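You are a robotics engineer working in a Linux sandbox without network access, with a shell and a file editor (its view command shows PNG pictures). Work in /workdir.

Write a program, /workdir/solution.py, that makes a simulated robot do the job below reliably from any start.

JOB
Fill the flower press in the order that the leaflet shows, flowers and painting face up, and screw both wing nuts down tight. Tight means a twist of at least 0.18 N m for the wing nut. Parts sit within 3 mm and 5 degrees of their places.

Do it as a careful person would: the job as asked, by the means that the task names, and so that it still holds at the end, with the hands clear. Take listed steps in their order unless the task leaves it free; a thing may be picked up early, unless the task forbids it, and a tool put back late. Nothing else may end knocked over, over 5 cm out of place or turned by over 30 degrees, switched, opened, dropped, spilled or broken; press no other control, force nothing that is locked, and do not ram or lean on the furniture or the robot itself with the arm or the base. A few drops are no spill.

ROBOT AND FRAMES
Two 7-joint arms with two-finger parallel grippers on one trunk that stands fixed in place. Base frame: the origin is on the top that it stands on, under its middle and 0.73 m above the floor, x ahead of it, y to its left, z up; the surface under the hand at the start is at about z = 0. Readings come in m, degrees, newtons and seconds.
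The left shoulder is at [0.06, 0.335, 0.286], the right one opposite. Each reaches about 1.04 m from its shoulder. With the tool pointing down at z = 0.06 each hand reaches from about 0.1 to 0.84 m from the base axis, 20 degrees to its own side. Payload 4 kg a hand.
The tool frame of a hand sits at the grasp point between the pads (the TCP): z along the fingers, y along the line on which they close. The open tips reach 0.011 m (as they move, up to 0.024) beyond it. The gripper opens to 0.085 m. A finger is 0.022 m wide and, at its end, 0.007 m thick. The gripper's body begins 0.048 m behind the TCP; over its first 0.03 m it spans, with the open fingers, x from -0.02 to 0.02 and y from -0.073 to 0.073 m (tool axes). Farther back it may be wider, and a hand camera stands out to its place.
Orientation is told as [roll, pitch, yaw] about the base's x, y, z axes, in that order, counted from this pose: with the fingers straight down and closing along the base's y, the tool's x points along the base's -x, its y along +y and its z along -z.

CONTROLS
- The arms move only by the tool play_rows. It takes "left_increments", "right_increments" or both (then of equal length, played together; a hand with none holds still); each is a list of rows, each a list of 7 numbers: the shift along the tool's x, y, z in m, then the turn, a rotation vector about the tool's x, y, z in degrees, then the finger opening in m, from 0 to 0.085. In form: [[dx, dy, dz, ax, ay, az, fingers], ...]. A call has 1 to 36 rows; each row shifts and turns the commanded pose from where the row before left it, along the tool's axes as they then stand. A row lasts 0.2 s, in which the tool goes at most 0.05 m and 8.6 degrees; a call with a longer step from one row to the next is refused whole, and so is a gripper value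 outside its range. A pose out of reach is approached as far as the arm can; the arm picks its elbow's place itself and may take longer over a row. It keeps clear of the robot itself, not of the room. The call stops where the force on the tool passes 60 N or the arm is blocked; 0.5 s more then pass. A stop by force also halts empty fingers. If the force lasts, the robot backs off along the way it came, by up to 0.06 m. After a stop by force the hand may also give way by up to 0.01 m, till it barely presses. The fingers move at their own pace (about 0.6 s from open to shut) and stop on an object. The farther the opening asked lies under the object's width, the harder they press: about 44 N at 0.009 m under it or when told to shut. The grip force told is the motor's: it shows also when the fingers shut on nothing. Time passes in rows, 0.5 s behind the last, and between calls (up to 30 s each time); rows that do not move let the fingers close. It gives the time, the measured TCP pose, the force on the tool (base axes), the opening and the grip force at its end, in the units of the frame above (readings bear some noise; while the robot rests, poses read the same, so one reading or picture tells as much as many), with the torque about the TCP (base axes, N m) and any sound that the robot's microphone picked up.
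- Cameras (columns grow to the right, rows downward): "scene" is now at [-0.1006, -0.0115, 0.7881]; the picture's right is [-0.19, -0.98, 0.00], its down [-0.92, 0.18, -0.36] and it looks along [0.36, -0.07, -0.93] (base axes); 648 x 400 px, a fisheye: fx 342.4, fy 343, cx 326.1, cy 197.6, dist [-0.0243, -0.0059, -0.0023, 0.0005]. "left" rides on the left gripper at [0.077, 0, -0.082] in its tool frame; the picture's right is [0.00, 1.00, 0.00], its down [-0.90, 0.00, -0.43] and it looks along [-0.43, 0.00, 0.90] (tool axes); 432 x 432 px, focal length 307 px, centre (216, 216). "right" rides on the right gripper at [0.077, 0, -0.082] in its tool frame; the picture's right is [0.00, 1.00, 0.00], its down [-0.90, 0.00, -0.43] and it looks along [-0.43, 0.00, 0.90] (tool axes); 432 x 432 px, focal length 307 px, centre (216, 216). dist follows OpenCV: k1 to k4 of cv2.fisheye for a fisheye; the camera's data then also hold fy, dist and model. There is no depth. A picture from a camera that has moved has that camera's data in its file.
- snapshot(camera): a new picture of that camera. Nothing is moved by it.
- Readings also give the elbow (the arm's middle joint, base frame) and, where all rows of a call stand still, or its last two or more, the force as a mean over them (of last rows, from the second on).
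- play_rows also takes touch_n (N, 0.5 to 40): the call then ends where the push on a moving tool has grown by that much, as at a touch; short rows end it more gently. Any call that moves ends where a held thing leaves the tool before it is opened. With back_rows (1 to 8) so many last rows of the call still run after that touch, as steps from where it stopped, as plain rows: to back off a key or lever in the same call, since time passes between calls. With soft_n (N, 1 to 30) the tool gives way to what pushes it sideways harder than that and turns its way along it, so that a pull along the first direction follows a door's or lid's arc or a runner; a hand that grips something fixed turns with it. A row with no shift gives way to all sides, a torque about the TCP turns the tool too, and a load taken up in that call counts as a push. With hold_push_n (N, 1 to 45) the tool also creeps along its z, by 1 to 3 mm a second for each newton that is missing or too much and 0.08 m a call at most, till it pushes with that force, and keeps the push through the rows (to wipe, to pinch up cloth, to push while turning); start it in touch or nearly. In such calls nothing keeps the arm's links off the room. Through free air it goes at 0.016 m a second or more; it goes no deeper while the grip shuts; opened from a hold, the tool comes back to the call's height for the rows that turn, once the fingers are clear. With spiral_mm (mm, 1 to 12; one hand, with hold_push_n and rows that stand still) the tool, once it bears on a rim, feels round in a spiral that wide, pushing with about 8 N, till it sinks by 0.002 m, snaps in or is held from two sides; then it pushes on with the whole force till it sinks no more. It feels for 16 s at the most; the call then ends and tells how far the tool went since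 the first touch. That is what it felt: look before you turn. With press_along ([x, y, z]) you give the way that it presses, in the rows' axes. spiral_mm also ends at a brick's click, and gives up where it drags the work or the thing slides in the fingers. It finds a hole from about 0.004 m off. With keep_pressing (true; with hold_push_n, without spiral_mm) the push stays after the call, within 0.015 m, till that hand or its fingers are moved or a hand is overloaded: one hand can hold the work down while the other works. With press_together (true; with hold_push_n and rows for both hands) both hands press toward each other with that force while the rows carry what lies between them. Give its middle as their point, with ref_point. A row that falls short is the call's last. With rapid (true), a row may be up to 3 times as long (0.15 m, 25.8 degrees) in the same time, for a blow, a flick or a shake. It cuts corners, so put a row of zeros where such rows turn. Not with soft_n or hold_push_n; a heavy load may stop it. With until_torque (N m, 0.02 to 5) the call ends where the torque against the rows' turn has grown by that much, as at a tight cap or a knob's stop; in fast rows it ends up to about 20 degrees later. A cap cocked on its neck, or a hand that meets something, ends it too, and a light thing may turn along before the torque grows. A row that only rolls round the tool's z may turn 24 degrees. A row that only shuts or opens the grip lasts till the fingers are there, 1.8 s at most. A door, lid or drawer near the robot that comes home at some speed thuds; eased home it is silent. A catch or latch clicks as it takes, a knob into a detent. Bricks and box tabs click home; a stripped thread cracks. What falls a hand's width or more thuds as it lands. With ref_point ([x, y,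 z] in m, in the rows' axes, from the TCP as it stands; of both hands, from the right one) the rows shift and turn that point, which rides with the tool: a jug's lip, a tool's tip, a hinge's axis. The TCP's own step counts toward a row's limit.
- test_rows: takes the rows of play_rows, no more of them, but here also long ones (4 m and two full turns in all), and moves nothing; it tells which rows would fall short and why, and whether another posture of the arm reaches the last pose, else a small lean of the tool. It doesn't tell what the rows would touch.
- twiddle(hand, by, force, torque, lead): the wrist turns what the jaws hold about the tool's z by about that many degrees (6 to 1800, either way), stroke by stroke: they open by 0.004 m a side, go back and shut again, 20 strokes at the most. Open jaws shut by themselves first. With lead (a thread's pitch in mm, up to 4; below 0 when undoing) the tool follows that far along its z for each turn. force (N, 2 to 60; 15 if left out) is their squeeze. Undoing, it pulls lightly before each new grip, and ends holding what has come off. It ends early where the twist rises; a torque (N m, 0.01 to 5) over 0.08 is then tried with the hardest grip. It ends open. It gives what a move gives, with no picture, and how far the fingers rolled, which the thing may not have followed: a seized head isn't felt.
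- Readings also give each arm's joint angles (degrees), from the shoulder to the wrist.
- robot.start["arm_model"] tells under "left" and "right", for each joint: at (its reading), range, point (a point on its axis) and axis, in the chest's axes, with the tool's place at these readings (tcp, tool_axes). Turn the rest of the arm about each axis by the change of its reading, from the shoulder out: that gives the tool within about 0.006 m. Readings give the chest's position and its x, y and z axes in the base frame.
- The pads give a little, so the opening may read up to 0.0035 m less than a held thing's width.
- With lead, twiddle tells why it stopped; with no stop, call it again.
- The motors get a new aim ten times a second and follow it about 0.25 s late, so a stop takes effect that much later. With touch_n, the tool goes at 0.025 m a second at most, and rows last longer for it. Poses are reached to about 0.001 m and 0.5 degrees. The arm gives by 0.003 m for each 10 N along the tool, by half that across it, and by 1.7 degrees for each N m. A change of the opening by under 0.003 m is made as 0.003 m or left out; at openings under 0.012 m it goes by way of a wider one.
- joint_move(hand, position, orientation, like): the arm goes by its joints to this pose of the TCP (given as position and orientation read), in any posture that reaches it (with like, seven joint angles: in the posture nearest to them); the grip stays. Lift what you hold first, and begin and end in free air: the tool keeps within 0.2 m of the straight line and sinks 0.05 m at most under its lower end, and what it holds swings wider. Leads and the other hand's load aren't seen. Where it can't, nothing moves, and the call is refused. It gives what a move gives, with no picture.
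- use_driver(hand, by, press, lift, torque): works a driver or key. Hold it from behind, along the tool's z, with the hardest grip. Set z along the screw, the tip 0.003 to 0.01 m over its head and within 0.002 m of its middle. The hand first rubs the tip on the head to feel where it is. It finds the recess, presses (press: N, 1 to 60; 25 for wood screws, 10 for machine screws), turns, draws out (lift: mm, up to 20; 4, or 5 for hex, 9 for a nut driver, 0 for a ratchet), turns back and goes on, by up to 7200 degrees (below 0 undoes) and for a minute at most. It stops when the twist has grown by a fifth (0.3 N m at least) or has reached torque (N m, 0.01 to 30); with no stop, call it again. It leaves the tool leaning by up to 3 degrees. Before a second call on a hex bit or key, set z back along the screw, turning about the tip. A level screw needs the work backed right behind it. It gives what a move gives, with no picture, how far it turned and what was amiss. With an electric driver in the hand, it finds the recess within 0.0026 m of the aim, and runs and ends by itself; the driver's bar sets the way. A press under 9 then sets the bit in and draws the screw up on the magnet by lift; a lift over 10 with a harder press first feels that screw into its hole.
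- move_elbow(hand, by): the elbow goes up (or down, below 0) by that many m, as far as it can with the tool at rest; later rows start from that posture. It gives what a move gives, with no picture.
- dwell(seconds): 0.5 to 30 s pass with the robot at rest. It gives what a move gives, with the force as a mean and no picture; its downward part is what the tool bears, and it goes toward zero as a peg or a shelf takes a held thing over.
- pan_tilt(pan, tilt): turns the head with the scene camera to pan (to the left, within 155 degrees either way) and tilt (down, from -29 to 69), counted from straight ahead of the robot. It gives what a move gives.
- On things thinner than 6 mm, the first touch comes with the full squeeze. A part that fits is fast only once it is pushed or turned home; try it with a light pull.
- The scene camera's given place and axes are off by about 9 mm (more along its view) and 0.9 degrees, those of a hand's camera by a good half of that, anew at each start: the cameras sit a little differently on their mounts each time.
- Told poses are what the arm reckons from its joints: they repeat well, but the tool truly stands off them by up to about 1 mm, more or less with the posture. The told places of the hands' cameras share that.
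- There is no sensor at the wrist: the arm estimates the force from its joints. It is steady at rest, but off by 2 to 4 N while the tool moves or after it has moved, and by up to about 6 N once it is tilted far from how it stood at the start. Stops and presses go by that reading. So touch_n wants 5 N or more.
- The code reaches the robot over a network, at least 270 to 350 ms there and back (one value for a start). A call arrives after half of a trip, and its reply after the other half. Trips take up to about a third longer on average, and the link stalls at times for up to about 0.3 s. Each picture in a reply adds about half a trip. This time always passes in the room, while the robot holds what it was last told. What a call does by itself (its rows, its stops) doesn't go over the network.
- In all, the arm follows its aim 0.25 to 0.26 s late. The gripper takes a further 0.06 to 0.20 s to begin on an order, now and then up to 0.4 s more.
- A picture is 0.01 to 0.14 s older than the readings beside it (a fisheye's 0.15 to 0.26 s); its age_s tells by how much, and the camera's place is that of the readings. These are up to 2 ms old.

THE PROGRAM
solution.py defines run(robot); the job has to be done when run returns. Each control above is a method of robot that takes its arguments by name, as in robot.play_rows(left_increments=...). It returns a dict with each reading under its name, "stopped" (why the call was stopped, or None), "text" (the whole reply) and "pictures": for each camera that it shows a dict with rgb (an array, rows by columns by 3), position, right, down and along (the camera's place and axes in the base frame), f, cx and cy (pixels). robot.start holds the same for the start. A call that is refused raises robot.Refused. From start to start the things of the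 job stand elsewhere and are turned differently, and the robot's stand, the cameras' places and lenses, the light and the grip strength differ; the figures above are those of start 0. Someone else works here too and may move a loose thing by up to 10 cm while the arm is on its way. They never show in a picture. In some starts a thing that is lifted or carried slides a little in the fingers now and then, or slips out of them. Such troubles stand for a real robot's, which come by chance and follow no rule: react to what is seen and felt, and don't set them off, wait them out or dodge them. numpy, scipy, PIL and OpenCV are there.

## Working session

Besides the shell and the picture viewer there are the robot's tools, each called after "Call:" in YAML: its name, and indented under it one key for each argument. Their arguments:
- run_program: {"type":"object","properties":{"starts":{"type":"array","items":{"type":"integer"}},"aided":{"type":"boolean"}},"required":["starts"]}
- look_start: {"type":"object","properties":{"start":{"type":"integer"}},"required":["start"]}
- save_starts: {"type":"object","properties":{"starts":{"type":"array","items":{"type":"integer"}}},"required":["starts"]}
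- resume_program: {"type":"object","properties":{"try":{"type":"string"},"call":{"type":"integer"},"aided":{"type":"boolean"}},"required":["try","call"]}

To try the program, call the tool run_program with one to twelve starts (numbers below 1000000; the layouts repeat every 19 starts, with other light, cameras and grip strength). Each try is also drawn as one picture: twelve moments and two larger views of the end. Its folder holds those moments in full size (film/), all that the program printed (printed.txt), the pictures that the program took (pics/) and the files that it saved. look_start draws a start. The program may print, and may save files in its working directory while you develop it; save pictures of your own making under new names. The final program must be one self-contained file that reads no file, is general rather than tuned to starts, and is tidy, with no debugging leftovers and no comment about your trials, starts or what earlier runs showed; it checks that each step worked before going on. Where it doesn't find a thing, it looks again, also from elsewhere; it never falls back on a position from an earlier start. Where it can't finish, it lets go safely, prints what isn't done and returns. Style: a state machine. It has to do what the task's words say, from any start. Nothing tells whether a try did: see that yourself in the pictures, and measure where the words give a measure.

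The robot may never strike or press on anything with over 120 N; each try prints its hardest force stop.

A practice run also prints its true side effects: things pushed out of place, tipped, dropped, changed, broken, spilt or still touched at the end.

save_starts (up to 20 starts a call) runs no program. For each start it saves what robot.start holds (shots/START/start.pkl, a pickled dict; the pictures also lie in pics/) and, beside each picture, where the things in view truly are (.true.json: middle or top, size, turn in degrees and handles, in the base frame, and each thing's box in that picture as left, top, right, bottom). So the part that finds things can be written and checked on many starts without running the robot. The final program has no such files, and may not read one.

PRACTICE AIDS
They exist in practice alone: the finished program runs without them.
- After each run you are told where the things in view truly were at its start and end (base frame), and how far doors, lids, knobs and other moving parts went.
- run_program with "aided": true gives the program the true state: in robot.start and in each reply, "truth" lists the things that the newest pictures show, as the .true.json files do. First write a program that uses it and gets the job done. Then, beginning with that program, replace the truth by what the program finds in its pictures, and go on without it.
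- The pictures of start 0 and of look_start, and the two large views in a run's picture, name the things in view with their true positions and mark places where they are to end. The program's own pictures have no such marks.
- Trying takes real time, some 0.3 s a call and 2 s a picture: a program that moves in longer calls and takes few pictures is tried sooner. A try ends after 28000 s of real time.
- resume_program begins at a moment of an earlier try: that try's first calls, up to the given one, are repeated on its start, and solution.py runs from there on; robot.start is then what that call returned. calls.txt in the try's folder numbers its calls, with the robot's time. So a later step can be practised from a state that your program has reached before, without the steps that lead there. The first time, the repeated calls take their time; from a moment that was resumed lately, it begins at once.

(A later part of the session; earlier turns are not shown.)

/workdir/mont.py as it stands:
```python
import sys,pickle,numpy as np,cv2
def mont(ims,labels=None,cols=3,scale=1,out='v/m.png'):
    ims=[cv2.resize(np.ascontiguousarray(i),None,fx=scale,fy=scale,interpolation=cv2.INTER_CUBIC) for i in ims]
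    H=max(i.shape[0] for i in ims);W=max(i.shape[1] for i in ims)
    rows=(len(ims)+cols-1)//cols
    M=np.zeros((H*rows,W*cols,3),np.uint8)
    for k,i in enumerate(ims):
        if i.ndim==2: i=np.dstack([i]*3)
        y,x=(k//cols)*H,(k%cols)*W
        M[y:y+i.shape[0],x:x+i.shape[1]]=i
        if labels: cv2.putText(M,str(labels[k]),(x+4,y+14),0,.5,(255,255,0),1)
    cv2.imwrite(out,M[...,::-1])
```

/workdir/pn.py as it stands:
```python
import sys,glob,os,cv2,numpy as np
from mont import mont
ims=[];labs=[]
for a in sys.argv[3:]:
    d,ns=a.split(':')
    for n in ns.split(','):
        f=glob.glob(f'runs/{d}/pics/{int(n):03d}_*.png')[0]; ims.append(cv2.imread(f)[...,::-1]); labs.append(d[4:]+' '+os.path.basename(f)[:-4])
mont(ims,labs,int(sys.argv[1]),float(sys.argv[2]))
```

View /workdir/v/m.png

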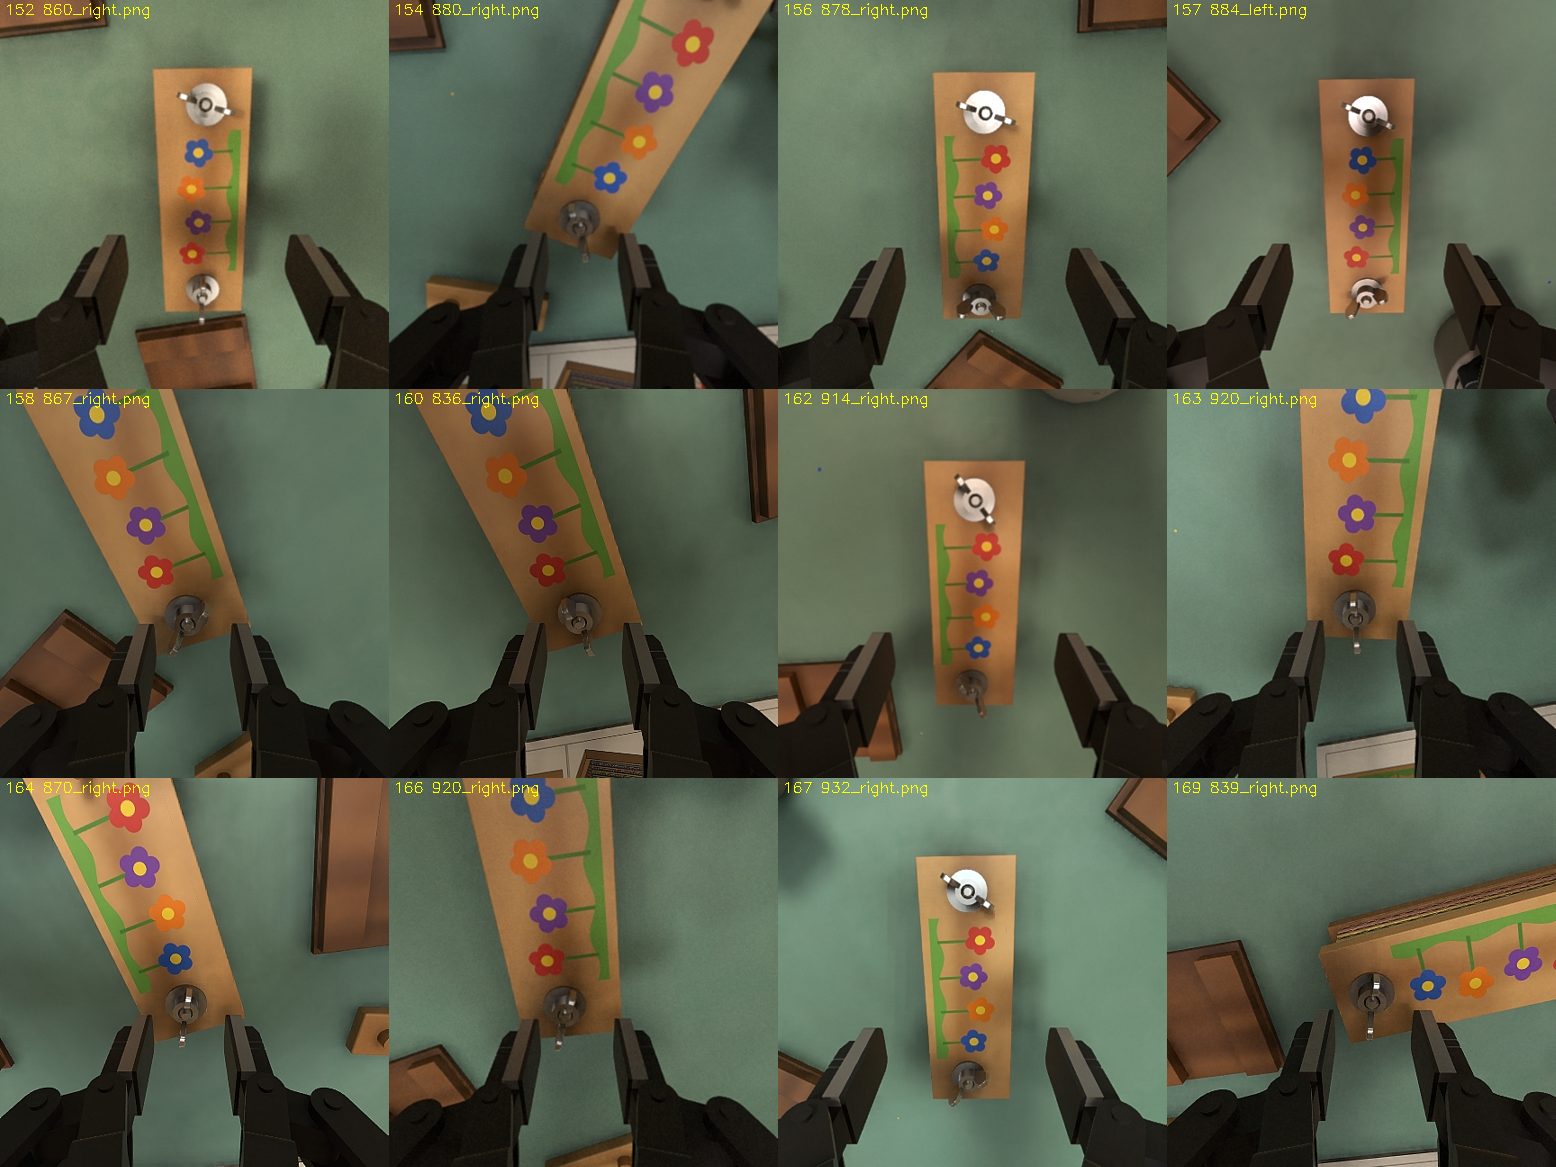

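View /workdir/v/m2.png

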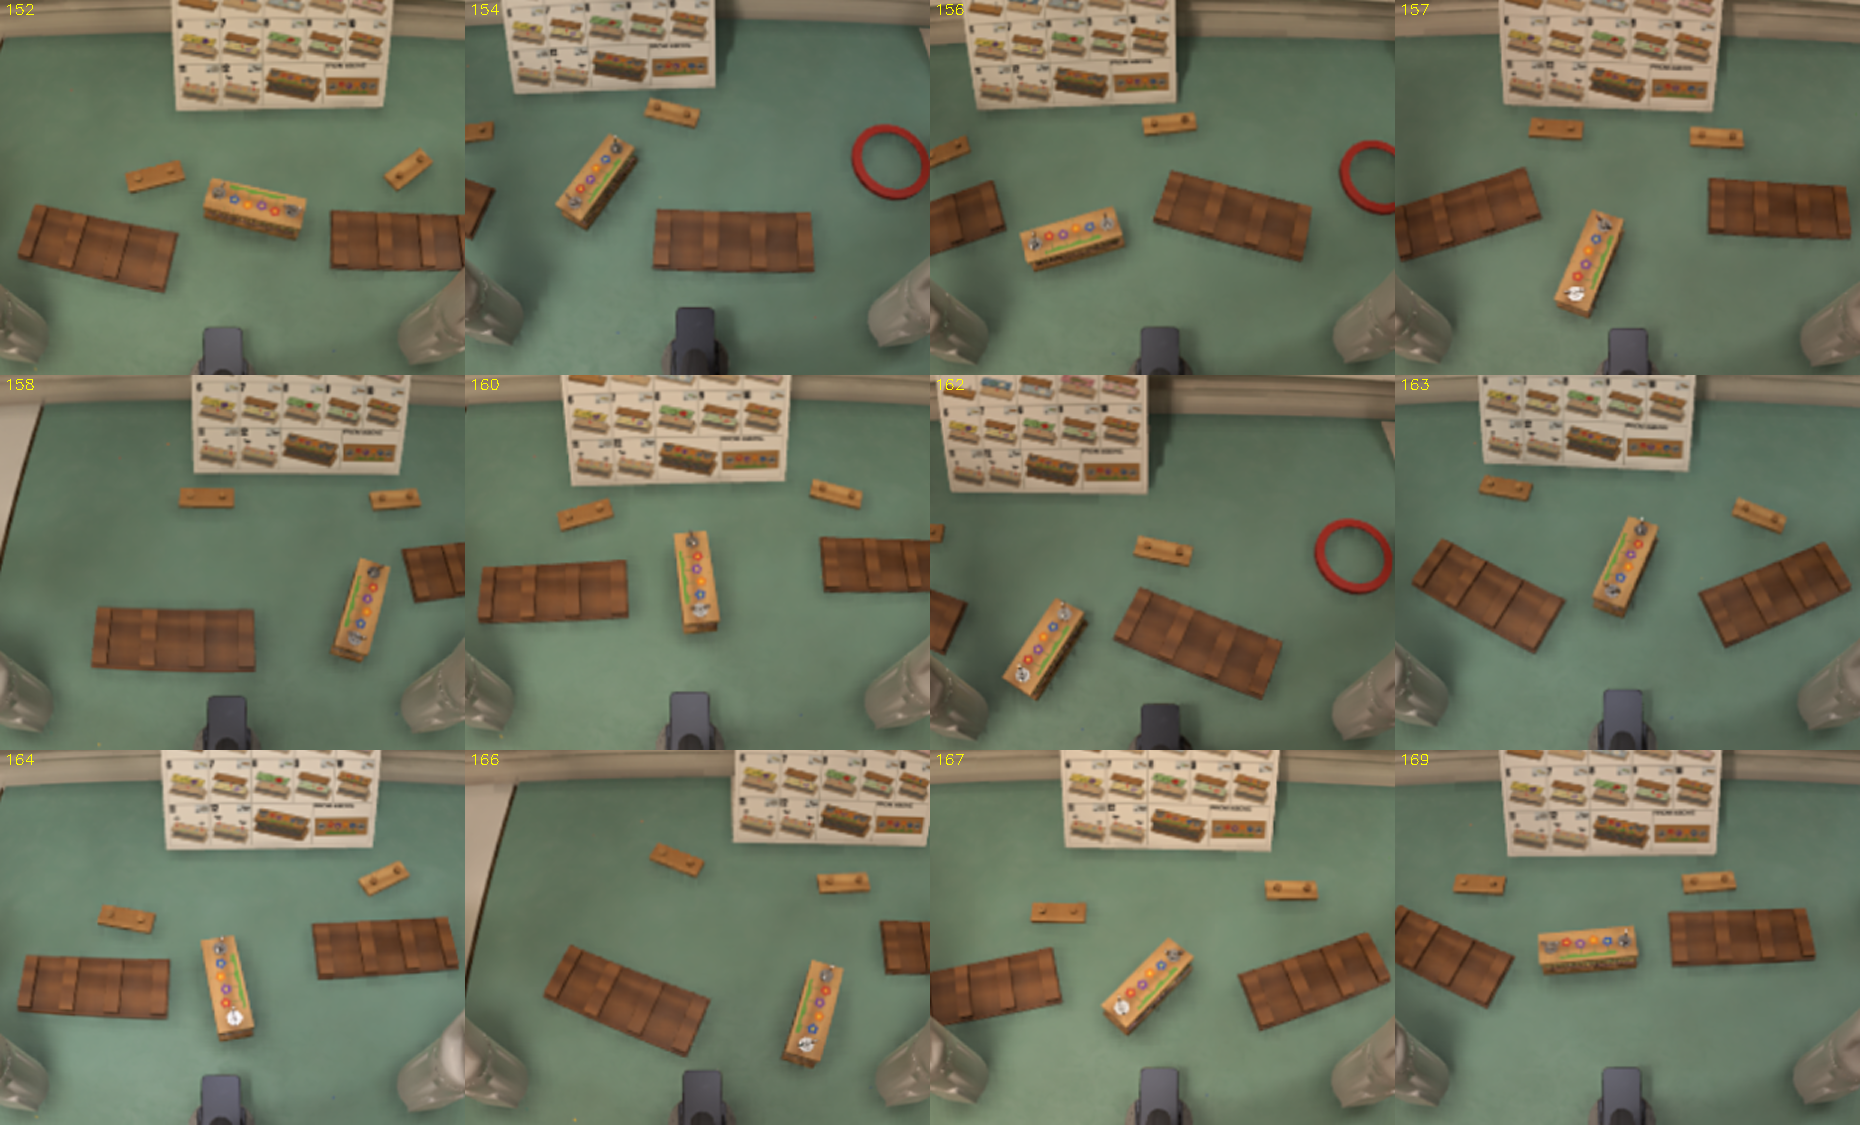

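```bash
cd /workdir && python3 pn.py 4 0.85 057_start167:667,669,671,674,682,685,688,691,694,697,700,703 && cp v/m.png v/m3.png; for s in 162 163 167; do echo $s; ls runs/057_start$s/pics/*.png | xargs -n1 basename | awk -F_ '$1>60 && $1<380' | sed 's/.png//;s/_left/L/;s/_right/R/;s/_scene/S/' | tr '\n' ' '; echo; done; sed -n '/def measure_hold/,/^    def carry_ring/p' src/f_job.py
```

```text
162
069L 072L 074L 076L 078L 083L 086L 093R 102R 104R 106R 108R 110R 113R 117R 123L 126L 135L 140L 146L 148L 150L 152L 154L 157L 161L 164L 167L 176L 179L 181L 183L 187L 190L 194L 203L 205L 207L 209L 211L 213L 218L 221L 228R 236R 238R 241R 243R 245R 247R 251R 257L 260L 268L 270L 272L 275L 277L 279L 281L 285L 288L 295R 303R 306R 308R 310R 312R 314R 316R 318R 322R 325R 331L 339L 341L 343L 345L 350L 353L 356L 362R 370R 373R 378L 
163
063L 066L 070L 074L 077L 080L 084L 087L 091L 094L 100R 110R 112R 114R 116R 118R 121R 123R 125R 127R 132R 135R 138R 147R 149R 155R 157R 159R 161R 166R 169R 175L 184L 186L 188L 190L 192L 196L 202R 205R 214R 216R 218R 220R 225R 228R 234L 242L 244L 247L 249L 251L 255L 258L 261L 270L 272L 274L 276L 278L 283L 286L 292R 301R 303R 305R 307R 309R 311R 316R 319R 322R 332R 334R 336R 338R 340R 342R 346R 349R 355L 363L 365L 367L 369L 375L 377L 379L 
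167
061L 070L 072L 075L 077L 079L 082L 084L 089L 095R 098R 107R 110R 115R 120R 129R 133R 136R 145R 147R 150R 152R 156R 162L 165L 174L 176L 178L 181L 183L 187L 190L 196R 204R 207R 209R 211R 215R 218R 224L 233L 235L 237L 239L 243L 249R 254L 263L 265L 267L 269L 271L 276L 279L 282L 290L 292L 295L 297L 301L 304L 310R 318R 320R 322R 324R 326R 328R 333R 336R 341L 350L 352L 354L 356L 360L 363L 367L 370L 375L 377L 379L 
    def measure_hold(self, view):
        """Measures how the part sits in the fingers; gives its frame."""
        guess = view.tool @ inverse(self.grip.hold)
        attempts = ((play(0.004, 0.003, 5, 2), (7, 4, 2.5, 2)), (play(0.015, 0.01, 15, 4), (30, 20, 12, 7, 4, 2.5, 2)))
        if self.kind in RINGS:
            attempts = ((play(0.002, 0.0003, 1, 0.3), (5, 3, 2, 2)), (play(0.005, 0.002, 10, 0.3), (14, 9, 5, 3, 2)))
        for slack, reaches in attempts:
            fit = fit_outline([view], part_model(self.kind), guess, slack, reaches)
            if shows_held(self.kind, fit):
                self.grip.hold = inverse(fit.frame) @ view.tool
                return fit.frame
        raise Trouble(f"the {self.kind.name} can't be made out in the fingers")

    def measure_press(self, views):
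        """Measures the base anew; tells whether it was found near where it stood."""
        guess = at_height(levelled(self.press), BASE.size[2])
        model = press_model(self.stack, self.bare[NUT])
        attempts = ((play(0.002, 0.001, 0.1, 1), (4, 2.5, 2, 2)), (play(0.005, 0.002, 0.25, 3), (9, 6, 3.5, 2.5, 2)))
        fits = [max((fit_outline([view], model, guess, *attempt) for attempt in attempts),
                    key=lambda fit: fit.support()[1]) for view in views]
        frames = [fit.frame for fit in fits if shows_press(fit)]
        if frames:
            self.press = nudged(frames[0], step_between(frames[0], frames[-1]) / 2)
        return bool(frames)

    def carry(self):
        """Brings the part beside the press, where one picture shows both, on either side."""
        arm, views = self.grip.arm, []
        for tool in side_looks(self.grip, self.kind, self.placed(), self.press,
                               press_model(self.stack, self.bare[NUT])):
            arm.travel(tool, tool[2, 3])
            views.append(arm.look())
            arm.view.blinds.append(slab(self.measure_hold(arm.view), self.kind.size, 0.002))
        if not self.measure_press(views):
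            raise PressMoved()
        return self.line_up

    def ring_way(self):
        """Settles how a held washer or nut is turned on its bolt; gives two poses for looking at the bolt."""
        arm, x, options = self.grip.arm, self.grip.bolt, []
        for yaw in range(0, 360, 30):
            target = shift(x) @ turn(yaw)
            placing = self.placed(target=target) @ self.grip.hold
            effort = arm.strain(placing) + abs(arm.twist(placing) - arm.twist(arm.aim)) / 500
            carried = at_height(self.placed(target=target), CARRY_HEIGHT) @ self.grip.hold
            options += [(effort + cost, target, [*looks, raised(placing, 0.03), placing])
                        for cost, looks in bolt_looks(arm, carried, apply(self.press, [x, 0, BOLT_LENGTH]))
                        if np.isfinite(effort + cost)]
        for _, self.grip.target, way in sorted(options, key=lambda option: option[0])[:40:2]:
            if arm.reaches(way):
                return way[:2]
        raise Trouble("the bolt can't be looked at")

    def carry_ring(self):
```

View /workdir/v/m3.png

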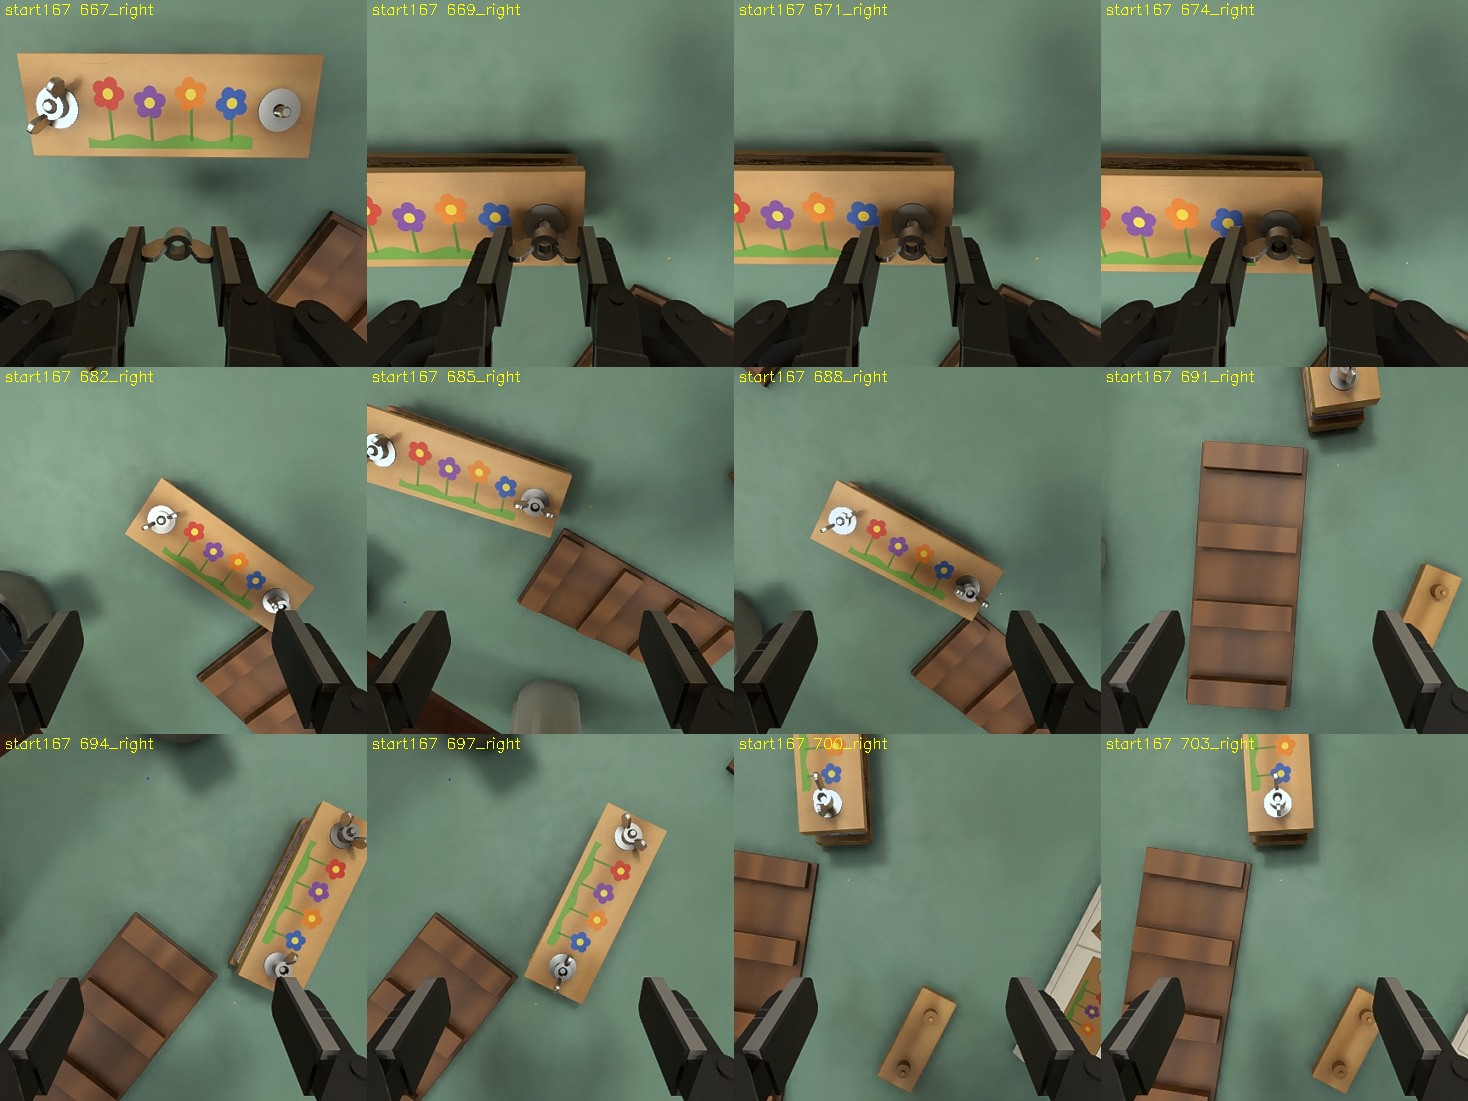

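```bash
cd /workdir && python3 pn.py 6 0.62 057_start167:107,110,115,120,129,133 057_start163:205,214,216,218,110,112 057_start162:135,140,146,148,176,179; cat runs/057_start16[237]/printed.txt; awk 'length>120' solution.py | wc -l; grep -n "open(\|truth\|pickle\|TODO\|debug" solution.py; grep -n "print(" solution.py; cmp solution.py runs/057_start167/solution.py && echo identical
```

```text
carry: the fern blotter can't be made out in the fingers
carry: the fern blotter can't be made out in the fingers
The press is filled and both wing nuts are tight.
carry: the corrugated pad can't be made out in the fingers
thread: the top board has met a bolt's tip
The press is filled and both wing nuts are tight.
carry: the corrugated pad can't be made out in the fingers
carry: the corrugated pad can't be made out in the fingers
carry: the corrugated pad can't be made out in the fingers
set_nut: the nut doesn't go onto the bolt
carry_ring: the part has slipped out of the fingers
The press is filled and both wing nuts are tight.
0
1395:                print(f"{state.__name__}: {trouble}")
1401:            print("Not done:", ", ".join(kind.name for kind in self.steps) or "the whole job")
1403:            print("The press is filled and both wing nuts are tight.")
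identical
```

View /workdir/v/m.png

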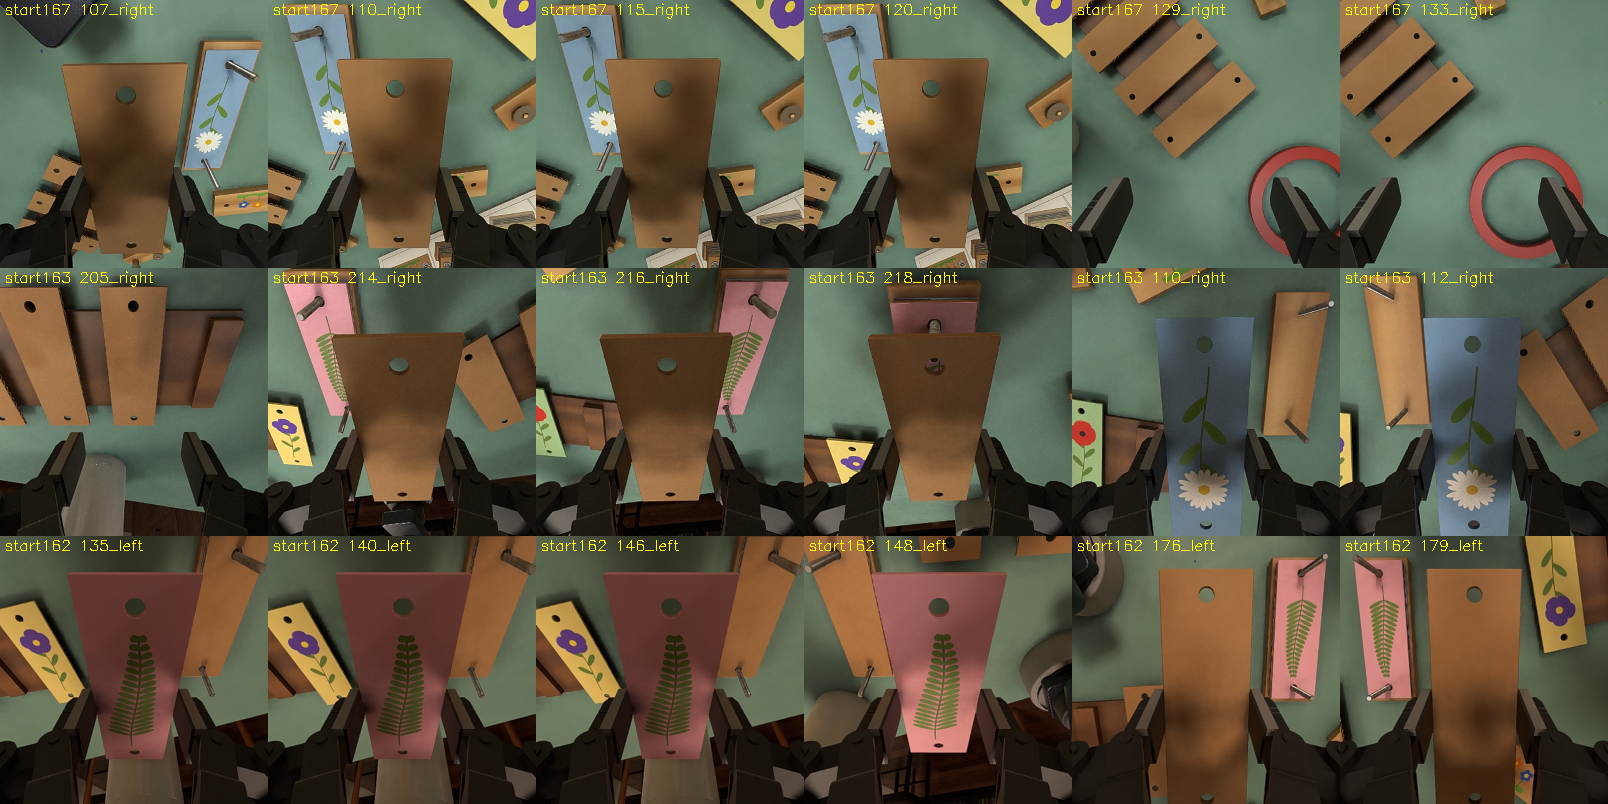

